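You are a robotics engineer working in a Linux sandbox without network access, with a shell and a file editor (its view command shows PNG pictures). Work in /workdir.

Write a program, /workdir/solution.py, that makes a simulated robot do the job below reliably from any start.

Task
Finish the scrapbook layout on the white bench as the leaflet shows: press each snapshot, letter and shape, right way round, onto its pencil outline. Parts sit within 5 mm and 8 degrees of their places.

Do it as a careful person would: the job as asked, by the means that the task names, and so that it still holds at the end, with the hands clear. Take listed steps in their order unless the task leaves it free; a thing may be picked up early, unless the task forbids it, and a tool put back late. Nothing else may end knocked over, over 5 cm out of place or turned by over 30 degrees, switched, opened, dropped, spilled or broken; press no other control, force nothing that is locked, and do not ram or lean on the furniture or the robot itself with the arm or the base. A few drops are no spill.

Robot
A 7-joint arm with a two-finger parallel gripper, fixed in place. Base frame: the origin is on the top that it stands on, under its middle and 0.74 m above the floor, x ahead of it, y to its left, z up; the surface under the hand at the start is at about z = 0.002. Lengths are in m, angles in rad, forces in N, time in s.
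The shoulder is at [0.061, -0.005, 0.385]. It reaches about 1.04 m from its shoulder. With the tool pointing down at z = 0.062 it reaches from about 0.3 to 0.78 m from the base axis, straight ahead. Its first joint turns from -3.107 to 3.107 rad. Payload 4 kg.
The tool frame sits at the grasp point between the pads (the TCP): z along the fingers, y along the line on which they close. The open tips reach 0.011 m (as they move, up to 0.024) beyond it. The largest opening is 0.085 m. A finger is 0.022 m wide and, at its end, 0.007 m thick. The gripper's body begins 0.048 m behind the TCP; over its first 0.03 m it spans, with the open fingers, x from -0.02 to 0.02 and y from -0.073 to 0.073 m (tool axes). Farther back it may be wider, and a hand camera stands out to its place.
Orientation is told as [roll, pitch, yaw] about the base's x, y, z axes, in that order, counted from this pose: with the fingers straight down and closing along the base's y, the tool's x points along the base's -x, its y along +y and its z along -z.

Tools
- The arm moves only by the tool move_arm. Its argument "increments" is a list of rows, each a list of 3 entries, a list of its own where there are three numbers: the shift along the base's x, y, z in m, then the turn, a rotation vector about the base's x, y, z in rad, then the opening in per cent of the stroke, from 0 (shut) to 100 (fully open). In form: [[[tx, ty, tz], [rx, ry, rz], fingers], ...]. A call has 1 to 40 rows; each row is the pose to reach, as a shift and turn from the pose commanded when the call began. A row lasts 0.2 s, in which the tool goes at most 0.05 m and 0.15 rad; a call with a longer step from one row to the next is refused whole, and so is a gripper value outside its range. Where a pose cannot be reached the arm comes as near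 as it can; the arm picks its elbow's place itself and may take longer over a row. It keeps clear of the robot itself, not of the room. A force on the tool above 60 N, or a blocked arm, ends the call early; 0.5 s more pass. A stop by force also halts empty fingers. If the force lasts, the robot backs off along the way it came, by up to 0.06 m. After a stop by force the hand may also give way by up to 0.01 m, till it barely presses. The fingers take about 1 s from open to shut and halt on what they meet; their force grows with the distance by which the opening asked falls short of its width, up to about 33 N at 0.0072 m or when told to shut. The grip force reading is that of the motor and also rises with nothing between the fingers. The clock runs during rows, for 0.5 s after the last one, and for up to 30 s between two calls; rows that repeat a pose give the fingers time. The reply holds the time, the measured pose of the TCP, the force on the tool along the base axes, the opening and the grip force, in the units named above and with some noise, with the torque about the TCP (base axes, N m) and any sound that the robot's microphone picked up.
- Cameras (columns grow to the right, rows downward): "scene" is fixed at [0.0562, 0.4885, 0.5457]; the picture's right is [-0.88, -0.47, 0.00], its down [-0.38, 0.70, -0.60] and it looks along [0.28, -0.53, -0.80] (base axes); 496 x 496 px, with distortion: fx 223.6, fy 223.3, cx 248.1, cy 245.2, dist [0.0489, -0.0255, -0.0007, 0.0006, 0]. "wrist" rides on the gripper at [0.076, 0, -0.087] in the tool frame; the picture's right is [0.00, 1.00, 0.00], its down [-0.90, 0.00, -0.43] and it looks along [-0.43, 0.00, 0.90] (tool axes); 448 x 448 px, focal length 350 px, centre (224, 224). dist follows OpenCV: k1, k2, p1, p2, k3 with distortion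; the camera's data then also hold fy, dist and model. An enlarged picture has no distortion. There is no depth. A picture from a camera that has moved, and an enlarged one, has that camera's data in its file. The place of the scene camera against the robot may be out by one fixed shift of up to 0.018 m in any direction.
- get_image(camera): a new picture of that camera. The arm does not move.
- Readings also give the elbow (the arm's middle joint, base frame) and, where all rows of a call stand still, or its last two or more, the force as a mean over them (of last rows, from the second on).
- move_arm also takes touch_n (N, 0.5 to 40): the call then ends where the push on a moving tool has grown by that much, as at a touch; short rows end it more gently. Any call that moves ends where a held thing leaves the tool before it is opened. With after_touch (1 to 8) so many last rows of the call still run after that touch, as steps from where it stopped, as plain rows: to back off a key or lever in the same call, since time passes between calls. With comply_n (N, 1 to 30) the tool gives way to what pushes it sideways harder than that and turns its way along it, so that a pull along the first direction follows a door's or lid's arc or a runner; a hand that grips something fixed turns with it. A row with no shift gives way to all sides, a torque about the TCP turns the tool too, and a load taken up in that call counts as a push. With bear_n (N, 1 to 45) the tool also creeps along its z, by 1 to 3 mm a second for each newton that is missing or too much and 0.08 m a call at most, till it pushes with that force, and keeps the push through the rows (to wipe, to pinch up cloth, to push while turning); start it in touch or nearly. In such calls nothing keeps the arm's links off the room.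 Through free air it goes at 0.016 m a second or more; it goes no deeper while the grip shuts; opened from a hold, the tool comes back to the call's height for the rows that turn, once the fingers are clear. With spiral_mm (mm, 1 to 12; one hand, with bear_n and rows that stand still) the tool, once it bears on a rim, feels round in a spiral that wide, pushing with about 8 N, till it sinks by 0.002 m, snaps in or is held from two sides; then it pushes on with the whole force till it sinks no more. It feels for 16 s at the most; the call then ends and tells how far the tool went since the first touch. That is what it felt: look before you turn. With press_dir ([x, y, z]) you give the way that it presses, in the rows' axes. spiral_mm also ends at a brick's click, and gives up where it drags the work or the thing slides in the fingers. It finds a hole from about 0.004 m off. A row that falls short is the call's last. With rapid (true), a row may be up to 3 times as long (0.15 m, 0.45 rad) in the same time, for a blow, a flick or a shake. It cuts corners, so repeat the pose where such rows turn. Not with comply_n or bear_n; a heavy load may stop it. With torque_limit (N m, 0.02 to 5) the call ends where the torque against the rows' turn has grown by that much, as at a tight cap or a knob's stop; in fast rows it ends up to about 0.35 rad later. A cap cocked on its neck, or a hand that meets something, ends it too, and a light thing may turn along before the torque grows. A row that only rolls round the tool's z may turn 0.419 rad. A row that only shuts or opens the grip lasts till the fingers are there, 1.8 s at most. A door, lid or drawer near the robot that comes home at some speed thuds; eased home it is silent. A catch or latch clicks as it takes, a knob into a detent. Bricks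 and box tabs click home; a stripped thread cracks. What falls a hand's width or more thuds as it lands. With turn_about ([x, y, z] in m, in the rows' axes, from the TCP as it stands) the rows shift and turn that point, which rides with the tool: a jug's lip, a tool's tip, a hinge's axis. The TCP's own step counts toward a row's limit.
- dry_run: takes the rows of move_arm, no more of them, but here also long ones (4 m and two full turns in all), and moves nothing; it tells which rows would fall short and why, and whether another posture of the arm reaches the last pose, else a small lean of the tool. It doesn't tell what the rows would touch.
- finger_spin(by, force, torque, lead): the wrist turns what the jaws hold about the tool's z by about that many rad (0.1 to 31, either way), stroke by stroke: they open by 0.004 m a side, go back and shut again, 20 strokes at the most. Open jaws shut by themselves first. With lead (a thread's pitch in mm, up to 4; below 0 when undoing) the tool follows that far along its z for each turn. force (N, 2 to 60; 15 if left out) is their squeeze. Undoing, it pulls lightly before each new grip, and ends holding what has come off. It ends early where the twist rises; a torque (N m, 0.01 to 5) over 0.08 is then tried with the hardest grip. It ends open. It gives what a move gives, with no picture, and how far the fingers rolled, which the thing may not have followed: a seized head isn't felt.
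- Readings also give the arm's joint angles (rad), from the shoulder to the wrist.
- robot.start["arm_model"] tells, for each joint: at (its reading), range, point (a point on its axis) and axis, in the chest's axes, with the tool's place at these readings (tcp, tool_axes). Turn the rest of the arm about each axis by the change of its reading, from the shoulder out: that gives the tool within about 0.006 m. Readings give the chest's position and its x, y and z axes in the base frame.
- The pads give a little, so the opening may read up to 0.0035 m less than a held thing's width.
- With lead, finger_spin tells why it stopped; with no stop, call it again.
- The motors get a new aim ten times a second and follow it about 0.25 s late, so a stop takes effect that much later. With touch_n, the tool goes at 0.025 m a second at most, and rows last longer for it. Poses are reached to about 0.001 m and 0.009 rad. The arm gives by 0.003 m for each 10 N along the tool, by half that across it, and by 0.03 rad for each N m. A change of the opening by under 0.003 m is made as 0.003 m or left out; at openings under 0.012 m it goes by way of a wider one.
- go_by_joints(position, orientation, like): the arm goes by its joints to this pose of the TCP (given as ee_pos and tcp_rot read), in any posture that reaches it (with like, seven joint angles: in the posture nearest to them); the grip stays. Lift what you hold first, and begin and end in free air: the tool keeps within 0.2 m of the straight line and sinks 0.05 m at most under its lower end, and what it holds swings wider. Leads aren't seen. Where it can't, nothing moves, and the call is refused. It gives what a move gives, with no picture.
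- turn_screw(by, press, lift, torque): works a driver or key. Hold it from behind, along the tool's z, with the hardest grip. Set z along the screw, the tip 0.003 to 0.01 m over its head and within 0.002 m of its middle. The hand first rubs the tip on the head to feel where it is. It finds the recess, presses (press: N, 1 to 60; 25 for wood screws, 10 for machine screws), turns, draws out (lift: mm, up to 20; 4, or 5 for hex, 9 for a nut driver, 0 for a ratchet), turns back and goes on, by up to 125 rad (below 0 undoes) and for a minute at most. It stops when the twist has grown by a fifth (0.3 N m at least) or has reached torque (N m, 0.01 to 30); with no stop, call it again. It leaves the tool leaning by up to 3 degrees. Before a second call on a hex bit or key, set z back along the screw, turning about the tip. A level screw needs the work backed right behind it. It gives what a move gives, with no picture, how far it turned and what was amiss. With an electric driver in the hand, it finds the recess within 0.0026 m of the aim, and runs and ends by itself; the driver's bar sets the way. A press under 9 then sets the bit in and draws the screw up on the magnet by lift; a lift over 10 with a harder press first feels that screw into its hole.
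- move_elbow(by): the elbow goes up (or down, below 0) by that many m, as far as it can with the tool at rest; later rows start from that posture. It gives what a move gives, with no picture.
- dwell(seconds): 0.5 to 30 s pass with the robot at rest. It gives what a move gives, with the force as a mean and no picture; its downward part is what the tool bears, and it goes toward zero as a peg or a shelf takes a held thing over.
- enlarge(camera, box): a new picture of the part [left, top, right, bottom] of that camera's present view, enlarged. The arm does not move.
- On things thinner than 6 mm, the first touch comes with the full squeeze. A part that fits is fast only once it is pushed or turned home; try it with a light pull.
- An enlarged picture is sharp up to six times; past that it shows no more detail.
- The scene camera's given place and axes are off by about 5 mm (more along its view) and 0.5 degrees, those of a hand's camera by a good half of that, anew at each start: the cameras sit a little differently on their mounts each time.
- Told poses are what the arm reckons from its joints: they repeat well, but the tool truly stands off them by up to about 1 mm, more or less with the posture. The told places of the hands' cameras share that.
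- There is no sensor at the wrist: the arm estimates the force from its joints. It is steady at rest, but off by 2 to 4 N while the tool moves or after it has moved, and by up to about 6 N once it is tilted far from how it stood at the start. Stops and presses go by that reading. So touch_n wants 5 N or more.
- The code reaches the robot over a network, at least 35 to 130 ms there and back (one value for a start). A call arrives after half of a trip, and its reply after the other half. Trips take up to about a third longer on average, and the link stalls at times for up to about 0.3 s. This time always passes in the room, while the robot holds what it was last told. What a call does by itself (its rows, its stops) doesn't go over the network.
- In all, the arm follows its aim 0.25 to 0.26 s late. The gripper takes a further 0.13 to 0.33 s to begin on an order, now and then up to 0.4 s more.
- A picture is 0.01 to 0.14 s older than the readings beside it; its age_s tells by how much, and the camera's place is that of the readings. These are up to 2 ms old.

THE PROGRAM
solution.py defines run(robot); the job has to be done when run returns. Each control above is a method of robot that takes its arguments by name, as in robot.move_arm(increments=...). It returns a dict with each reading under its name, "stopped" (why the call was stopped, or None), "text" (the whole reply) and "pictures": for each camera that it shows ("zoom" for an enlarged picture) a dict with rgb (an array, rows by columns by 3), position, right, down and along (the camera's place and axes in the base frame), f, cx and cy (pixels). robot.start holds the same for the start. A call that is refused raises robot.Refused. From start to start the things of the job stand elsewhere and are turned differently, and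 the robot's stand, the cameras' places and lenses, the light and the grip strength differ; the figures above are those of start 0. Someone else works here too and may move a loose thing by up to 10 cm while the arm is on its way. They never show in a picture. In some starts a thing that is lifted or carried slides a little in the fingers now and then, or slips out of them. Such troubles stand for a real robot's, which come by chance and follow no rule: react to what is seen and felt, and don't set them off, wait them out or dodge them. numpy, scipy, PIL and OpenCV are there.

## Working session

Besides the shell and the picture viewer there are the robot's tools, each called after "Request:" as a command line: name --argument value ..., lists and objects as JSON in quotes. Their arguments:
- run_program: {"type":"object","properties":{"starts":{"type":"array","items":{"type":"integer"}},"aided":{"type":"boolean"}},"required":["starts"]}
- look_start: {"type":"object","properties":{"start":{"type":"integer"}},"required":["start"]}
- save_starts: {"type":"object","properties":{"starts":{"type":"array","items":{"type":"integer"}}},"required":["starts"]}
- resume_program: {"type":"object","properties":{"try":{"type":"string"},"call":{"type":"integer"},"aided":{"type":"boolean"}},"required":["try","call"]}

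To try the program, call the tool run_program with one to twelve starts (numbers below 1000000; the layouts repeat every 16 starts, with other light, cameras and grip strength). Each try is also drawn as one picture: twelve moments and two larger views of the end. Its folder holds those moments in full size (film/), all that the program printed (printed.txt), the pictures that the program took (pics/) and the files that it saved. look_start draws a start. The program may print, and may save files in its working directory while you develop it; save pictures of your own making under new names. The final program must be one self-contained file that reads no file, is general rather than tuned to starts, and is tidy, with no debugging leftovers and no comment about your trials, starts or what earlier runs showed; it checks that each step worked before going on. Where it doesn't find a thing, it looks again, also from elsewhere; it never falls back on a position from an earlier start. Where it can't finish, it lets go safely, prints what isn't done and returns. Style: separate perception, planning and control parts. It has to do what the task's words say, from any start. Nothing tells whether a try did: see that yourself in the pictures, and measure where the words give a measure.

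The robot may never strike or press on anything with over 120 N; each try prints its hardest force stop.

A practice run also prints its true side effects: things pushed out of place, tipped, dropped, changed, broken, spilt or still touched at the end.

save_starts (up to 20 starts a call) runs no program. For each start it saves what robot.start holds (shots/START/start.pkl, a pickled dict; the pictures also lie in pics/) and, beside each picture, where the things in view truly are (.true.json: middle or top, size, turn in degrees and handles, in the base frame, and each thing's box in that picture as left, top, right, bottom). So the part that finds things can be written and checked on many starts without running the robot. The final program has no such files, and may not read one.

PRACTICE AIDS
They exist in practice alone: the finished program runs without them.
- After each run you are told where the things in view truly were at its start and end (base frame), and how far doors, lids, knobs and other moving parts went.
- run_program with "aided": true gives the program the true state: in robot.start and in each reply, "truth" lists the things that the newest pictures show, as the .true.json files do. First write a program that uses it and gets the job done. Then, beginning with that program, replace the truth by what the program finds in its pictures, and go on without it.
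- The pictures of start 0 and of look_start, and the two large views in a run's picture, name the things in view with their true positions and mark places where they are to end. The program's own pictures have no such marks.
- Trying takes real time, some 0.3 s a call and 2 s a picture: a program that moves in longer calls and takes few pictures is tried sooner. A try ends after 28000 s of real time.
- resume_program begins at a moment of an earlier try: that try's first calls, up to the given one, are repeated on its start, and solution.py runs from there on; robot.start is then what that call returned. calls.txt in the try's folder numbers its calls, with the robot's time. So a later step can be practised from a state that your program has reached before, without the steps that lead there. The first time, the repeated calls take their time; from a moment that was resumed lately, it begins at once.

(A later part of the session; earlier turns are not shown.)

```bash
cd /workdir && ls -la . src dev runs && cat src/a_shapes.py
```

```text
.:
total 44
drwxr-xr-x  9 agent agent 4096 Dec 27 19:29 .
drwxr-xr-x 22 root  root  4096 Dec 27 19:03 ..
drwxr-xr-x  2 agent agent 4096 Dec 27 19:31 dev
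drwxr-xr-x  2 agent agent 4096 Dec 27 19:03 pics
drwxr-xr-x  7 agent agent 4096 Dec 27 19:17 runs
drwxr-xr-x 18 agent agent 4096 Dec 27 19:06 shots
-rw-r--r--  1 agent agent 6902 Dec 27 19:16 solution.py
drwxr-xr-x  2 agent agent 4096 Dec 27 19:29 src
drwxr-xr-x  3 agent agent 4096 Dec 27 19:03 start0
drwxr-xr-x  2 agent agent 4096 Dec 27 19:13 v

dev:
total 32304
drwxr-xr-x 2 agent agent     4096 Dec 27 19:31 .
drwxr-xr-x 9 agent agent     4096 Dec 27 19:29 ..
-rw-r--r-- 1 agent agent     3456 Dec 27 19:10 base.py
-rw-r--r-- 1 agent agent     2740 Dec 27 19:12 cal0.py
-rw-r--r-- 1 agent agent     1244 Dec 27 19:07 e1.py
-rw-r--r-- 1 agent agent     1504 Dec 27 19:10 e2.py
-rw-r--r-- 1 agent agent     2702 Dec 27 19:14 e3.py
-rw-r--r-- 1 agent agent     3446 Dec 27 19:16 e4.py
-rw-r--r-- 1 agent agent   159742 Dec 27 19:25 glyphs.pkl
-rw-r--r-- 1 agent agent      200 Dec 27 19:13 m0.npy
-rw-r--r-- 1 agent agent     3565 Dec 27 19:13 model0.py
-rw-r--r-- 1 agent agent     4040 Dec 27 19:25 model1.py
-rw-r--r-- 1 agent agent   153190 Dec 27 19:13 outlines.pkl
-rw-r--r-- 1 agent agent 32709740 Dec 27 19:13 sheet.npy
-rw-r--r-- 1 agent agent     1926 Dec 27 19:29 t1.py
-rw-r--r-- 1 agent agent      797 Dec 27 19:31 t2.py

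runs:
total 28
drwxr-xr-x 7 agent agent 4096 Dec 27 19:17 .
drwxr-xr-x 9 agent agent 4096 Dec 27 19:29 ..
drwxr-xr-x 3 agent agent 4096 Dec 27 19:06 002_start3
drwxr-xr-x 4 agent agent 4096 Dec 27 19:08 003_start0
drwxr-xr-x 4 agent agent 4096 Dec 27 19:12 004_start0
drwxr-xr-x 4 agent agent 4096 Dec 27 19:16 005_start0
drwxr-xr-x 4 agent agent 4096 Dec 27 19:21 006_start0

src:
total 32
drwxr-xr-x 2 agent agent  4096 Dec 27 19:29 .
drwxr-xr-x 9 agent agent  4096 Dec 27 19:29 ..
-rw-r--r-- 1 agent agent 10628 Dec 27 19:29 a_shapes.py
-rw-r--r-- 1 agent agent 10370 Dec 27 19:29 b_perception.py
"""Finish the scrapbook layout: lay and press each part onto its pencil outline.

The file has five parts: what the things look like, perception, planning, control, and the job.
Lengths are in m and angles in rad, except where a drawing is given in mm.

A flat thing's pose is [x, y, z, yaw]: the middle of its face, and the direction of its u axis
(to the right as one reads it; v is up).  The hand's pose is [x, y, z, yaw, lean]: the TCP, a turn
about the vertical, and a lean about the closing axis that raises the camera's side.
"""
import itertools
from collections import namedtuple
from dataclasses import dataclass, field

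import cv2
import numpy as np
from scipy.ndimage import gaussian_filter1d, map_coordinates
from scipy.optimize import least_squares
from scipy.spatial.transform import Rotation

MM = 0.001
TURN = 2 * np.pi


class Setback(Exception):
    """A step did not work; the message says what was seen or felt."""


def wrapped(angle, period=TURN):
    return (angle + period / 2) % period - period / 2


def turned(points, angle):
    c, s = np.cos(angle), np.sin(angle)
    return np.asarray(points, float) @ np.array([[c, s], [-s, c]])


def to_base(pose, points):
    """Points (u, v) on a flat thing, as (x, y, z) in the base frame."""
    xy = turned(points, pose[3]) + pose[:2]
    return np.concatenate([xy, np.full(xy.shape[:-1] + (1,), pose[2])], axis=-1)


def to_local(pose, points):
    """Points in the base frame, as (u, v) on a flat thing."""
    return turned(np.asarray(points)[..., :2] - pose[:2], -pose[3])


def raised(pose, height):
    result = np.array(pose, float)
    result[2] += height
    return result


# ======================================================================================
# What the things look like
# ======================================================================================

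def polygon(text):
    return MM * np.array([point.split(",") for point in text.split()], float)


def box(left, bottom, right, top):
    return MM * np.array([[left, bottom], [right, bottom], [right, top], [left, top]], float)


def oval(width, height):
    angles = np.linspace(0, TURN, 40, endpoint=False)
    return MM / 2 * np.column_stack([width * np.cos(angles), height * np.sin(angles)])


def petals(radius):
    """Six round petals of this radius (mm), one of them pointing up."""
    angles = np.linspace(0, TURN, 96, endpoint=False)
    aside = wrapped(angles - TURN / 4, TURN / 6)
    reach = 14.5 * np.cos(aside) + np.sqrt(radius ** 2 - (14.5 * np.sin(aside)) ** 2)
    return MM * reach[:, None] * np.column_stack([np.cos(angles), np.sin(angles)])


def mirrored(right_half):
    return np.vstack([right_half, right_half[-2:0:-1] * [-1, 1]])


def hull(points, margin):
    """The convex hull of the points, grown by a margin (mm)."""
    cloud = (points[:, None] + oval(2 * margin, 2 * margin)).reshape(-1, 2) / MM
    ring = cv2.approxPolyDP(cv2.convexHull(cloud.astype(np.float32)), 0.1, True)
    return MM * ring[:, 0].astype(float)


def border_points(rings, spacing):
    """Points along the borders of an area (its outer ring, then its holes), and normals out of it."""
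    points, normals = [], []
    for index, ring in enumerate(rings):
        anticlockwise = cv2.contourArea((ring / MM).astype(np.float32), oriented=True) > 0
        sign = 1 if anticlockwise == (index == 0) else -1
        for start, side in zip(ring, np.roll(ring, -1, axis=0) - ring):
            length = np.linalg.norm(side)
            count = max(1, round(length / spacing))
            points += [start + side * (k + 0.5) / count for k in range(count)]
            normals += [sign * np.array([side[1], -side[0]]) / length] * count
    return np.array(points), np.array(normals)


# A tint turns a colour picture into a grey one in which the wanted colour is bright.
def tint(red, green, blue):
    return lambda rgb: rgb @ np.array([red, green, blue], np.float32)


def whiteness(rgb):
    return rgb.min(axis=-1)


YELLOW, RED, BLUE, GREEN = tint(0.5, 0.5, -1), tint(1, -1, 0), tint(-1, 0, 1), tint(0, 1, -1)
LIGHT, DARK = tint(0.5, 0.4, 0.1), tint(-0.5, -0.4, -0.1)

# Within `region`, the area `bright` stands out in the tint.  Both are lists of rings.
Patch = namedtuple("Patch", "tint bright region")
# Places where the tint drops along the normal or, for a drawn line, peaks.
Edges = namedtuple("Edges", "tint points normals is_line")
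# The fingers close through `centre`, along the direction `angle`, on this width.
Grip = namedtuple("Grip", "angle centre width penalty")


@dataclass(eq=False)
class Figure:
    """A flat thing as the cameras see it."""
    name: str
    patches: list
    edges: list
    symmetry: int = 1

    @property
    def radius(self):
        return max(np.linalg.norm(ring, axis=1).max() for p in self.patches for ring in p.region)


@dataclass(eq=False)
class Part(Figure):
    place: np.ndarray = None      # the middle of its pencil outline on the sheet
    outline: np.ndarray = None    # that outline, about its middle
    rim: np.ndarray = None        # the part's own footprint
    thickness: float = 0.006
    grips: list = field(default_factory=list)


def edges_of(colour, rings, spacing=1.2 * MM, is_line=False):
    return Edges(colour, *border_points(rings, spacing), is_line)


def grip(degrees, u, v, width, penalty=0.0):
    return Grip(np.radians(degrees), MM * np.array([u, v]), MM * width, penalty)


def snapshot(name, colour, u):
    """A photo with a white border, wide at the bottom, in a coloured frame."""
    frame, border, photo = box(-28, -41, 28, 41), box(-23, -35, 23, 35), box(-21.5, -26.2, 21.5, 33.5)
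    patches = [Patch(colour, [frame, border], [frame, photo]), Patch(whiteness, [border, photo], [frame])]
    return Part(f"{name} snapshot", patches, [edges_of(whiteness, [border], 2 * MM)],
                place=MM * np.array([u, 0]), outline=box(-29, -42, 29, 42), rim=frame,
                grips=[grip(0, 0, 0, 56), grip(0, 0, 18, 56, 0.5), grip(0, 0, -18, 56, 0.5)])


def letter(name, place, grip_u, grip_v, *glyph, symmetry=1):
    """A yellow glyph on a dark foam base.  Taken by its top and bottom, it fits between neighbours."""
    base = hull(glyph[0], 2)
    width = np.ptp(base[:, 0]) / MM
    return Part(f"letter {name}", [Patch(YELLOW, list(glyph), [base])], [edges_of(YELLOW, glyph)], symmetry,
                place=MM * np.array(place), outline=hull(glyph[0], 3), rim=base, thickness=0.007,
                grips=[grip(90, grip_u, 0, 40), grip(0, 0, grip_v, width, 1.0)])


def shape(name, colour, place, rings, outline, grips, symmetry=1):
    return Part(name, [Patch(colour, rings, [hull(rings[0], 3)])], [edges_of(colour, rings[:1])], symmetry,
                place=MM * np.array(place), outline=outline, rim=rings[0], grips=grips)


SNAPSHOTS = [snapshot("green", GREEN, 88), snapshot("pink", RED, 0), snapshot("teal", BLUE, -88)]

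TITLE = [
    letter("P", (11.4, 106.7), -5, 6,
           polygon("-13.4,18 -13.4,9.2 -10.4,9.2 -10.4,-9.2 -13.4,-9.2 -13.4,-18 1.5,-18 1.5,-9.2 -1.1,-9.2 "
                   "-1.1,-5.9 5.7,-5.1 8.1,-4.1 10.6,-2.1 12.1,0.2 13.3,4.1 13.5,7.8 12.7,11.1 9.7,15.1 "
                   "5,17.6 2.3,18"),
           polygon("-1.1,9.1 1.6,9 3.3,7.9 3.8,5.5 2.9,3.9 0.8,3.1 -1.1,3.1")),
    letter("O", (-28.3, 106.7), 0, 0, oval(29, 36), oval(11.8, 17.2), symmetry=2),
    letter("R", (-68.3, 106.7), -4, -5,
           polygon("-14.4,18 -14.4,9.2 -11.5,9.2 -11.5,-9.2 -14.4,-9.2 -14.4,-18 0.1,-18 0.1,-9.2 -2.4,-9.2 "
                   "-2.4,-4.8 0.5,-5.1 1.8,-6.5 3.7,-18 14.4,-18 14.4,-8.8 11.7,-8.8 10.6,-3.8 9.4,-1.5 "
                   "12.2,2.6 12.9,6.1 12.4,10.7 10.6,14.2 8.1,16.4 4.3,17.9"),
           polygon("-2.4,9.1 0.8,9.1 2.5,8.5 3.4,7.2 3.1,5.1 1,4 -2.4,4")),
    letter("C", (-108.3, 106.7), 0.5, -1,
           polygon("-0.4,18 -3.5,17.3 -6.3,16 -10.8,11.9 -12.4,9.2 -13.8,5.5 -14.5,-1.4 -12.9,-8 -11.1,-11.5 "
                   "-9.3,-13.7 -6.6,-15.8 -4,-17.1 -1.2,-17.8 1.7,-18 6.3,-16.8 9.9,-14.4 13,-10.4 14.4,-6.1 "
                   "6.2,-3.5 4.8,-6.2 2.8,-8 0,-8.5 -1.7,-8 -3.9,-5.9 -5.2,-3 -5.6,0.6 -4.9,4 -2.8,7.2 "
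                   "-1.4,8.2 0.6,8.6 3.5,7.8 6,4.9 13.4,4.9 13.4,14.8 8.5,14.8 4.8,17.3")),
]

SUBTITLE = [
    letter("N", (108.3, -106.7), 0, 10,
           polygon("-14.4,18 -14.4,9.2 -12.2,9.2 -12.2,-9.2 -14.4,-9.2 -14.4,-18 -2.2,-18 -2.2,-9.2 -4.4,-9.2 "
                   "-4.4,-0.4 4.7,-18 12.3,-18 12.3,9.2 14.4,9.2 14.4,18 2.2,18 2.2,9.2 4.4,9.2 4.4,0.4 -4.7,18")),
    letter("U", (68.3, -106.7), 0, 12,
           polygon("-14.4,18 -14.4,9.2 -11.9,9.2 -11.8,-5.3 -11,-8.9 -9.6,-12.1 -6.7,-15.6 -3.2,-17.5 0.7,-18 "
                   "5.5,-16.6 9.4,-13 11.6,-7.7 12.2,-3.7 12.2,9.2 14.4,9.2 14.4,18 0.9,18 0.9,9.2 3.8,9.2 "
                   "3.9,-3.5 3,-7.2 1.8,-8.1 -0.4,-8.3 -2.4,-7.1 -3.4,-3.8 -3.4,9.2 -0.9,9.2 -0.9,18")),
    letter("F", (28.4, -106.7), -4, 9,
           polygon("-12.4,18 -12.4,8.5 -9.5,8.5 -9.5,-9.2 -12.4,-9.2 -12.4,-18 2.4,-18 2.4,-9.2 -0.6,-9.2 "
                   "-0.6,-4.9 5.4,-4.9 5.4,4 12.4,4 12.4,18"),
           box(-0.6, 4.5, 3.6, 8.4)),
]

SHAPES = [
    shape("flower", BLUE, (-89.6, -106.7), [petals(7.5), oval(12, 12)], petals(8.2),
          [grip(degrees, 0, 0, 40) for degrees in (0, 60, 120)], symmetry=6),
    shape("heart", RED, (99.4, 104.3),
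          [mirrored(polygon("0,-15.3 2.3,-12.8 4.1,-11.2 13.6,-4.4 17.8,-0.7 19.6,1.2 21.3,4.1 21.9,7.1 21.3,9.9 "
                            "20,12 16.7,14.1 13.6,15.1 10.1,15.3 6.7,14.7 4.2,13.7 1.7,12 0,10.2"))],
          mirrored(polygon("0,-16.1 2.4,-13.9 6.3,-10.5 14.2,-4.9 17.6,-2 19.9,0.4 21.7,3.2 22.7,7 22.1,9.9 "
                           "20.2,12.8 17.5,14.6 13.9,15.8 9.6,15.9 6,15.3 3.4,14 0,11.5")),
          [grip(0, 0, 7, 44), grip(90, 0, 0, 30.6, 0.6)]),
]

STEPS = [SNAPSHOTS, TITLE, SUBTITLE, SHAPES]    # steps 2 to 5 of the leaflet; step 1 is the sheet
PARTS = [part for step in STEPS for part in step]


def layout_sheet():
    """Dark paper with a light band across it and a white card, on a teal mat."""
    paper, band, card = box(-152.4, -152.4, 152.4, 152.4), box(-152.4, -66, 152.4, 66), box(-56.6, -129, -0.6, -85)
    with_mat = box(-180, -152.4, 180, 152.4)
    patches = [Patch(LIGHT, [band, card], [with_mat]), Patch(RED, [paper], [with_mat])]
    edges = [edges_of(LIGHT, [band], 6 * MM), edges_of(LIGHT, [card], 3 * MM)]
    edges += [edges_of(DARK if part in SNAPSHOTS else LIGHT, [part.outline + part.place], 4 * MM, is_line=True)
              for part in PARTS]
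    return Figure("layout sheet", patches, edges)


SHEET = layout_sheet()
```

```bash
cd /workdir && cat src/b_perception.py
```

```text
# ======================================================================================
# Perception
# ======================================================================================

Sighting = namedtuple("Sighting", "pose likeness edge_share")
Trace = namedtuple("Trace", "view points normals pixels tried")


class View:
    """A picture with its camera.  `mount` corrects the camera's told place: a shift and a turn."""

    def __init__(self, picture, mount=np.zeros(6)):
        self.rgb = picture["rgb"].astype(np.float32)
        self.told_axes = Rotation.from_matrix(
            np.column_stack([picture["right"], picture["down"], picture["along"]])).as_matrix()
        self.told_position = np.array(picture["position"], float)
        self.focal = np.array([picture["f"], picture.get("fy", picture["f"])])
        self.middle = np.array([picture["cx"], picture["cy"]]) - 0.5
        self.radial = picture.get("dist", (0, 0))[:2]
        self.set_mount(mount)

    def set_mount(self, mount):
        self.position = self.told_position + self.told_axes @ mount[:3]
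        self.axes = self.told_axes @ Rotation.from_rotvec(mount[3:]).as_matrix()

    def project(self, points):
        """The pixels (column, row) of points; those far out of view land off the picture."""
        local = (points - self.position) @ self.axes
        plane = local[..., :2] / np.maximum(local[..., 2:], MM)
        square = np.minimum((plane ** 2).sum(axis=-1, keepdims=True), 2.5)
        plane = plane * (1 + self.radial[0] * square + self.radial[1] * square ** 2)
        return np.clip(plane * self.focal + self.middle, -1e4, 1e4)

    def ground(self, pixels, height):
        """Where the rays of pixels meet a level plane (for pictures without distortion)."""
        rays = np.column_stack([(pixels - self.middle) / self.focal, np.ones(len(pixels))]) @ self.axes.T
        return self.position + rays * (height - self.position[2]) / rays[:, 2:]

    def holds(self, pixels):
        return ((pixels >= 1) & (pixels <= np.array(self.rgb.shape[1::-1]) - 2)).all(axis=-1)

    def pixel_size(self, point):
        return np.linalg.norm(point[:3] - self.position) / self.focal[0]

    def from_above(self, pose, half, cell):
        """The plane round a pose as if seen from straight above, and which cells the picture covers."""
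        ticks = cell * np.arange(-round(half / cell), round(half / cell) + 1)
        pixels = self.project(to_base(pose, np.dstack(np.meshgrid(ticks, ticks)))).astype(np.float32)
        smooth = cv2.GaussianBlur(self.rgb, (0, 0), max(0.4, 0.4 * cell / self.pixel_size(pose)))
        return cv2.remap(smooth, pixels, None, cv2.INTER_LINEAR, borderMode=cv2.BORDER_REPLICATE), self.holds(pixels)


def stencil(rings, angle, half, cell):
    """An area, turned by an angle, drawn on the grid of `View.from_above`."""
    fine, size = 4, 2 * round(half / cell) + 1
    canvas = np.zeros((fine * size, fine * size), np.uint8)
    rings = [np.round(16 * (fine * (turned(ring, angle) / cell + size / 2) - 0.5)).astype(np.int32) for ring in rings]
    cv2.fillPoly(canvas, rings, 255, shift=4)
    return cv2.resize(canvas, (size, size), interpolation=cv2.INTER_AREA).astype(np.float32) / 255


def correlation(grey, patch, angle, half, cell):
    """How well a patch matches a tinted plan at each cell.  Faint matches count for less."""
    weight = stencil(patch.region, angle, half, cell)
    weight /= weight.sum()
    pattern = cv2.GaussianBlur(stencil(patch.bright, angle, half, cell), (0, 0), 0.7)
    pattern -= (weight * pattern).sum()
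    pattern /= np.sqrt((weight * pattern ** 2).sum())
    spread = cv2.filter2D(grey * grey, -1, weight) - cv2.filter2D(grey, -1, weight) ** 2
    return cv2.filter2D(grey, -1, weight * pattern) / np.sqrt(np.maximum(spread, 0) + 8.0 ** 2)


def search(view, figure, centre, span, cell, count=3):
    """The likeliest poses of a figure within `span` of a point, as (score, pose), the best first."""
    radius = figure.radius
    frame = np.append(centre[:3], 0.0)
    plan, covered = view.from_above(frame, span + radius, cell)
    greys = [patch.tint(plan) for patch in figure.patches]
    period = TURN / figure.symmetry
    steps = 2 * int(np.ceil(period * radius / (5 * max(cell, MM))))
    best, best_angle = np.full(covered.shape, -1.0), np.zeros(covered.shape)
    for angle in period * np.arange(steps) / steps:
        score = np.mean([correlation(grey, patch, angle, radius, cell)
                         for grey, patch in zip(greys, figure.patches)], axis=0)
        best_angle[score > best] = angle
        best = np.maximum(best, score)
    rows, columns = cell * (np.indices(best.shape) - len(best) // 2)
    best[~covered | (np.maximum(abs(rows), abs(columns)) > span)] = -1
    found = []
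    for _ in range(count):
        peak = np.unravel_index(best.argmax(), best.shape)
        found.append((best[peak], frame + [columns[peak], rows[peak], 0, best_angle[peak]]))
        best[np.hypot(rows - rows[peak], columns - columns[peak]) < radius / 2] = -1
    return found


def likeness(view, figure, pose, cell):
    """How well the picture matches a figure at just this pose; 1 is perfect."""
    plan, _ = view.from_above(pose, figure.radius, cell)
    middle = len(plan) // 2
    return np.mean([correlation(patch.tint(plan), patch, 0.0, figure.radius, cell)[middle, middle]
                    for patch in figure.patches])


def trace(view, edges, pose, reach, hidden=None):
    """Look across each edge of a model, within `reach`, for where the picture has it."""
    blur = max(view.pixel_size(pose), reach / 8)
    step = blur / 2
    offsets = step * np.arange(-np.ceil(reach / step) - 4, np.ceil(reach / step) + 5)
    pixels = view.project(to_base(pose, edges.points[:, None] + offsets[:, None] * edges.normals[:, None]))
    tried = view.holds(pixels).all(axis=1)
    if hidden is not None:
        tried &= ~hidden(to_base(pose, edges.points))
    grey = cv2.GaussianBlur(edges.tint(view.rgb), (0, 0), 0.7)
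    profiles = map_coordinates(grey, [pixels[..., 1], pixels[..., 0]], order=1, mode="nearest")
    response = -gaussian_filter1d(profiles, 2.0, axis=1, order=2 if edges.is_line else 1, mode="nearest")
    index = (response * (1 - 0.5 * (offsets / reach) ** 2) * (abs(offsets) <= reach))[:, 1:-1].argmax(axis=1) + 1
    before, peak, after = (response[np.arange(len(index)), index + k] for k in (-1, 0, 1))
    found = tried & (peak >= np.maximum(before, after) * 0.97) & (peak > max(0.3, 0.2 * np.percentile(peak, 75)))
    shift = offsets[index] + step * np.clip((after - before) / (2 * (2 * peak - before - after) + 1e-6), -1, 1)
    seen = view.project(to_base(pose, edges.points + shift[:, None] * edges.normals))
    return Trace(view, edges.points[found], edges.normals[found], seen[found], tried.sum())


def misfit(traces, pose):
    """How far each traced edge lies from the model's, along its normal."""
    return np.concatenate([((to_local(pose, t.view.ground(t.pixels, pose[2])) - t.points) * t.normals).sum(axis=1)
                           for t in traces])


def edge_share(traces, pose, tolerance):
    return (abs(misfit(traces, pose)) < tolerance).sum() / max(1, sum(t.tried for t in traces))


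def fit(view, figure, pose, reaches, hidden=None, height_doubt=0.01):
    """Refine a pose until the figure's edges lie on the picture's; also the share of them that do."""
    height = pose[2]
    for reach in reaches:
        traces = [trace(view, edges, pose, reach, hidden) for edges in figure.edges]
        if sum(len(t.points) for t in traces) < 12:
            return pose, 0.0
        pose = least_squares(lambda p: np.append(misfit(traces, p) / (reach / 5), (p[2] - height) / height_doubt),
                             pose, loss="cauchy", x_scale=[MM, MM, MM, 0.02]).x
    return pose, edge_share(traces, pose, max(0.5 * MM, view.pixel_size(pose)))


def measure_part(view, part, guess, span, hidden=None):
    """The part's exact pose near a guess in a close picture, or None if it is not there.

    Of poses that look the same, the one nearest to the guess is given.
    """
    _, rough = search(view, part, guess, span, MM, count=1)[0]
    sightings = []
    for flip in (0, np.pi) if part.symmetry == 1 else (0,):
        pose, share = fit(view, part, rough + [0, 0, 0, flip], (3 * MM, 1.5 * MM, 0.8 * MM), hidden)
        sightings.append(Sighting(pose, likeness(view, part, pose, 0.5 * MM), share))
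    best = max(sightings, key=lambda s: s.likeness)
    if best.likeness < 0.6 or best.edge_share < 0.7:
        return None
    best.pose[3] = guess[3] + wrapped(best.pose[3] - guess[3], TURN / part.symmetry)
    return best.pose


def measure_sheet(view, guess, span):
    """The sheet's pose near a guess, or None if its pencil outlines are not to be seen there."""
    _, rough = search(view, SHEET, guess, span, 4 * MM, count=1)[0]
    fits = [fit(view, SHEET, rough + [0, 0, 0, flip], (10 * MM, 4 * MM, 2 * MM)) for flip in (0, np.pi)]
    pose, share = max(fits, key=lambda result: result[1])
    return pose if share > 0.55 else None


def calibrate(views, sheet):
    """The sheet's pose and the hand camera's true mount, from pictures taken from several sides.

    Each picture may also be turned a little, since the arm knows its own pose only so well.
    """
    traces = []
    for view in views:
        own, _ = fit(view, SHEET, sheet, (10 * MM, 4 * MM, 2 * MM))
        traces += [trace(view, edges, own, 1.5 * MM) for edges in SHEET.edges]
    doubt = np.concatenate([[4 * MM] * 3, [0.01] * 3, [0.003] * 3 * len(views)])
    weight = 1 / (0.3 * MM)

    def residuals(values):
        for view, turn in zip(views, values[10:].reshape(-1, 3)):
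            view.set_mount(values[4:10] + np.append(np.zeros(3), turn))
        errors = np.tanh(weight * misfit(traces, values[:4]) / 3) * 3
        return np.append(errors / 5, values[4:] / doubt)

    def coarse(values):
        for view in views:
            view.set_mount(values[4:])
        return np.append(misfit(traces, values[:4]) / MM, values[4:] / doubt[:6])

    values = least_squares(coarse, np.append(sheet, np.zeros(6)), loss="soft_l1", x_scale=MM).x
    values = least_squares(residuals, np.append(values, np.zeros(3 * len(views))), x_scale=MM).x
    residuals(values)
    return values[:4], values[4:10], edge_share(traces, values[:4], MM)
```

```bash
cd /workdir && cat dev/base.py dev/e3.py; cat dev/t1.py
```

```text
import numpy as np, cv2, pickle
from scipy.spatial.transform import Rotation as Rot
R0=np.diag([-1.,1.,-1.])
def rpy2R(r): return Rot.from_euler('xyz',r).as_matrix()@R0
def R2rpy(R): return Rot.from_matrix(R@R0).as_euler('xyz')
class A:
    def __init__(s,robot):
        s.r=robot; s.last=robot.start; s.grip=100; s.pics={}
    @property
    def p(s): return np.array(s.last['ee_pos'])
    @property
    def R(s): return rpy2R(s.last['tcp_rot'])
    def rows(s,p,R,grip=None,step=0.04,rstep=0.12):
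        g=s.grip if grip is None else grip
        d=np.array(p)-s.p; w=Rot.from_matrix(R@s.R.T).as_rotvec()
        n=int(max(1,np.ceil(np.linalg.norm(d)/step),np.ceil(np.linalg.norm(w)/rstep)))
        return [[(d*k/n).tolist(),(w*k/n).tolist(),g] for k in range(1,n+1)]
    def go(s,p,R=None,grip=None,step=0.04,hold=1,**kw):
        R=s.R if R is None else R
        rows=s.rows(p,R,grip,step); rows+= [rows[-1]]*hold
        s.grip=rows[-1][2]
        s.last=s.r.move_arm(increments=rows,**kw)
        l=s.last
        print('go',np.round(p,4),'->',l['ee_pos'],l['tcp_rot'],'F',l['ft_force'],'w',l['gripper_width'],l['grasp_force'],'stop',l['stopped'],'t',l['t'])
        return s.last
    def pic(s,name,cam='wrist',box=None):
        r=s.r.get_image(camera=cam) if box is None else s.r.enlarge(camera=cam,box=box)
        p=r['pictures'][cam if box is None else 'zoom']
        p=dict(p); p['ee_pos']=s.last['ee_pos']; p['tcp_rot']=s.last['tcp_rot']
        s.pics[name]=p
        return r
    def save(s): pickle.dump(s.pics,open('pics.pkl','wb'))
def YT(yaw,tilt): return Rot.from_euler('ZY',[yaw,tilt]).as_matrix()@R0
class B(A):
    def __init__(s,robot):
        super().__init__(robot); s.yaw=s.last['tcp_rot'][2]; s.tilt=0.
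    def to(s,p,yaw=None,tilt=None,grip=None,step=0.04,hold=1,**kw):
        yaw=s.yaw if yaw is None else yaw; tilt=s.tilt if tilt is None else tilt
        g=s.grip if grip is None else grip
        d=np.array(p)-s.p
        n=int(max(1,np.ceil(np.linalg.norm(d)/step),np.ceil(np.hypot(yaw-s.yaw,tilt-s.tilt)/0.12)))
        if abs(yaw-s.yaw)>2.5:
            s.to(s.p+d/2,(yaw+s.yaw)/2,(tilt+s.tilt)/2,grip,step,0); return s.to(p,yaw,tilt,grip,step,hold,**kw)
        rows=[[(d*k/n).tolist(),Rot.from_matrix(YT(s.yaw+(yaw-s.yaw)*k/n,s.tilt+(tilt-s.tilt)*k/n)@s.R.T).as_rotvec().tolist(),g] for k in range(1,n+1)]
        rows+=[rows[-1]]*hold
        s.grip=g; s.yaw=yaw; s.tilt=tilt
        l=s.last=s.r.move_arm(increments=rows,**kw)
        extra=[x for x in l['text'].split('\n') if not x.startswith(('t:','ee_pos','tcp_rot','ft_force','torque','gripper_w','grasp_f','joint','elbow','chest'))]
        print('to',np.round(p,4),round(yaw,2),round(tilt,2),'->',l['ee_pos'],'rerr',round(Rot.from_matrix(YT(yaw,tilt)@s.R.T).magnitude(),3),'F',l['ft_force'],'w',l['gripper_width'],l['grasp_force'],'q',np.round(l['joint angles'],2).tolist(),'stop',l['stopped'],'t',l['t'],extra)
        return l
    def look(s,pt,yaw,tilt,dist):
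        R=YT(yaw,tilt); cam=np.array(pt)-dist*R@np.array([-0.431,0,0.902])
        return s.to(cam-R@np.array([0.076,0,-0.087]),yaw,tilt)
    def zoom(s,name,pt,half):
        R=s.R; c=s.p+R@np.array([0.076,0,-0.087]); d=R.T@(np.array(pt)-c)
        z=d@[-0.431,0,0.902]; u=224+350.1*d[1]/z; v=224+350.1*(d@[-0.902,0,-0.431])/z; h=max(38,350*half/z)
        u=np.clip(u,h,448-h); v=np.clip(v,h,448-h)
        return s.pic(name,box=[int(u-h),int(v-h),int(u-h)+int(2*h),int(v-h)+int(2*h)])
def reach(w): return 0.0113+np.sqrt(0.0572**2-(w/2-0.006)**2)-np.sqrt(0.0572**2-0.0365**2)
def tcp_for(pt,yaw,tilt,w,low):
    """pt: xy of the contact's middle; low: height of the fingers' lowest corner"""
    R=YT(yaw,tilt); s=0.011 if tilt<0.05 else min(0.011,0.005/3*(1/np.tan(tilt)-np.tan(tilt)))
    h=R[:,0]*[1,1,0]; h/=np.linalg.norm(h)
    corner=np.array([pt[0],pt[1],low])-s*h
    return corner-R@np.array([-0.011,0,reach(w)])
def run(robot):
    a=B(robot); pi=np.pi; up=np.array([0,0,1.])
    W=lambda u,v,z=0.004: np.array([0.31+v/1000,0.12-u/1000,z])
    pc=lambda w: w/0.085*100
    def truth(name,tag):
        r=a.pic(tag)
        for t in r['truth'] if isinstance(r['truth'],list) else r['truth']['things']:
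            if name in t['name']: print('   TRUTH',tag,t['centre'],t['yaw'],t['tilt'],t['foot_top_z'],{k:v for k,v in t.items() if k not in('centre','yaw','tilt','foot_top_z','box','size','name')})
    def move(name,src,dst,yaw,tilt,w,via=None):
        p=tcp_for(src,yaw,tilt,w,0.0122)
        a.to(p+0.06*up,yaw,tilt,grip=pc(w+0.014)); truth(name,name+'0')
        a.to(p,step=0.015); a.to(p,grip=pc(w-0.004),hold=4); truth(name,name+'1')
        a.to(p+0.025*up,step=0.015); truth(name,name+'2')
        q=tcp_for(dst,yaw,tilt,w,0.0052)
        if via is not None: a.to([via[0],via[1],p[2]+0.025])
        a.to(q+0.025*up); truth(name,name+'3')
        a.to(q+0.003*up,step=0.015)
        a.to(q-0.003*up,step=0.002,touch_n=5); truth(name,name+'4')
        return q
    def nudge(name,dst,yaw,w,tag):
        q=tcp_for(dst,yaw,0,w,0.0055)
        a.to(q+0.03*up,yaw,0,grip=pc(w+0.012),hold=3); a.to(q,step=0.015); a.to(q,grip=pc(w-0.004),hold=4)
        a.to(q+0.006*up,step=0.001,touch_n=6); truth(name,tag)
        a.to(q,step=0.002); a.to(q,grip=pc(w+0.012),hold=3); a.to(q+0.03*up)
    a.to([0.4,0.1,0.22],-pi,0)
    q=move('green',W(330,-40),W(88,0),-pi,0,0.056,via=[0.36,-0.1])
    a.to(a.p,grip=pc(0.068),hold=3); a.to(q+0.03*up); truth('green','g5')
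    nudge('green',W(88,0),-pi,0.056,'g6')
    a.to(W(88,0,0.05),grip=0,hold=5); a.to(W(88,0,0.038),step=0.01)
    for F in (6,12,20):
        a.to(W(88,0,0.025),step=0.002,touch_n=F); a.to(W(88,0,0.038),step=0.01)
    truth('green','g7')
    nudge('green',W(88,0),-pi,0.056,'g8')
    a.to([0.36,0.25,0.12],-1.5*pi,0.3)
    q=move('sticker n',W(-225,8),W(108.3,-106.7),-1.5*pi,0.6,0.040)
    a.to(a.p,grip=pc(0.052),hold=3); a.to(q+0.04*up); truth('sticker n','n5')
    a.pic('sc',cam='scene',box=[160,130,340,310])
    a.to([0.36,0.25,0.12],-1.5*pi,0.0)
    q=move('sticker o',W(-225,-70),W(-28.3,106.7),-1.5*pi,0.0,0.040)
    a.to(a.p,grip=pc(0.052),hold=3); a.to(q+0.04*up); truth('sticker o','o5')
    a.save()
import pickle,json,time,sys
exec(open('src/a_shapes.py').read()+open('src/b_perception.py').read())
np.set_printoptions(precision=4,suppress=True,linewidth=200)
for s in range(16):
    d=pickle.load(open(f'shots/{s}/start.pkl','rb')); p=d['scene'] if 'scene' in d else d['pictures']['scene']
    T={t['name']:t for c in ['scene','wrist'] for t in json.load(open(f'shots/{s}/pics/000_{c}.true.json'))['things']}
    c=T['foam sticker c']; a=np.radians(c['yaw']); o=np.array(c['centre'][:2])-turned([-0.291,0.008],a)
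    t=time.time(); r=search(View(p),SHEET,np.array([0.3,0,0.004]),0.55,0.008,2)
    print(s,round(r[0][0],2),round(r[1][0],2),r[0][1][:2]-o,np.degrees(wrapped(r[0][1][3]-a)).round(1),round(time.time()-t,1))
P=pickle.load(open('runs/004_start0/pics.pkl','rb'))
V=[View(P[f'S{i}']) for i in range(4)]
for v in V:
    t=time.time(); sh=measure_sheet(v,np.array([0.32,0.13,0.004]),0.05); print(sh,fit(v,SHEET,sh,(2*MM,))[1],time.time()-t)
t=time.time(); sh,m,q=calibrate(V,sh); print(sh,m,q,time.time()-t)
S=np.array([0.31,0.12,0.004,-np.pi/2])
Q=dict(C=(-291,8),R=(-357,86),O=(-225,-70),P=(-357,8),F=(-357,-70),U=(-291,86),N=(-225,8),heart=(-291,-73),flower=(-225,86),teal=(282,80),pink=(235,-40),green=(330,-40))
key=lambda p:p.name.replace('letter ','').replace(' snapshot','')
for part in PARTS:
    k=key(part); g=np.append(raised(to_base(S,MM*np.array(Q[k])),0.010),S[3])
    for i in (0,1):
        v=View(P[f"{'P' if part in SNAPSHOTS else 'L'}{i}_{k.lower()}"],m)
        t=time.time(); p=measure_part(v,part,g,0.012); t=time.time()-t
        w=View(P[f"{'P' if part in SNAPSHOTS else 'L'}{i}"],m); t2=time.time(); r=search(w,part,g,0.2,1.5*MM,2); t2=time.time()-t2
        print(k,None if p is None else ((p-g)*[1e3,1e3,1e3,57.3]).round(1),round(likeness(v,part,p,.5*MM),2),round(fit(v,part,p,(.8*MM,))[1],2),round(t,2),'wide',[(round(s,2),round(np.linalg.norm((x-g)[:2])*1e3)) for s,x in r],round(t2,1))
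```

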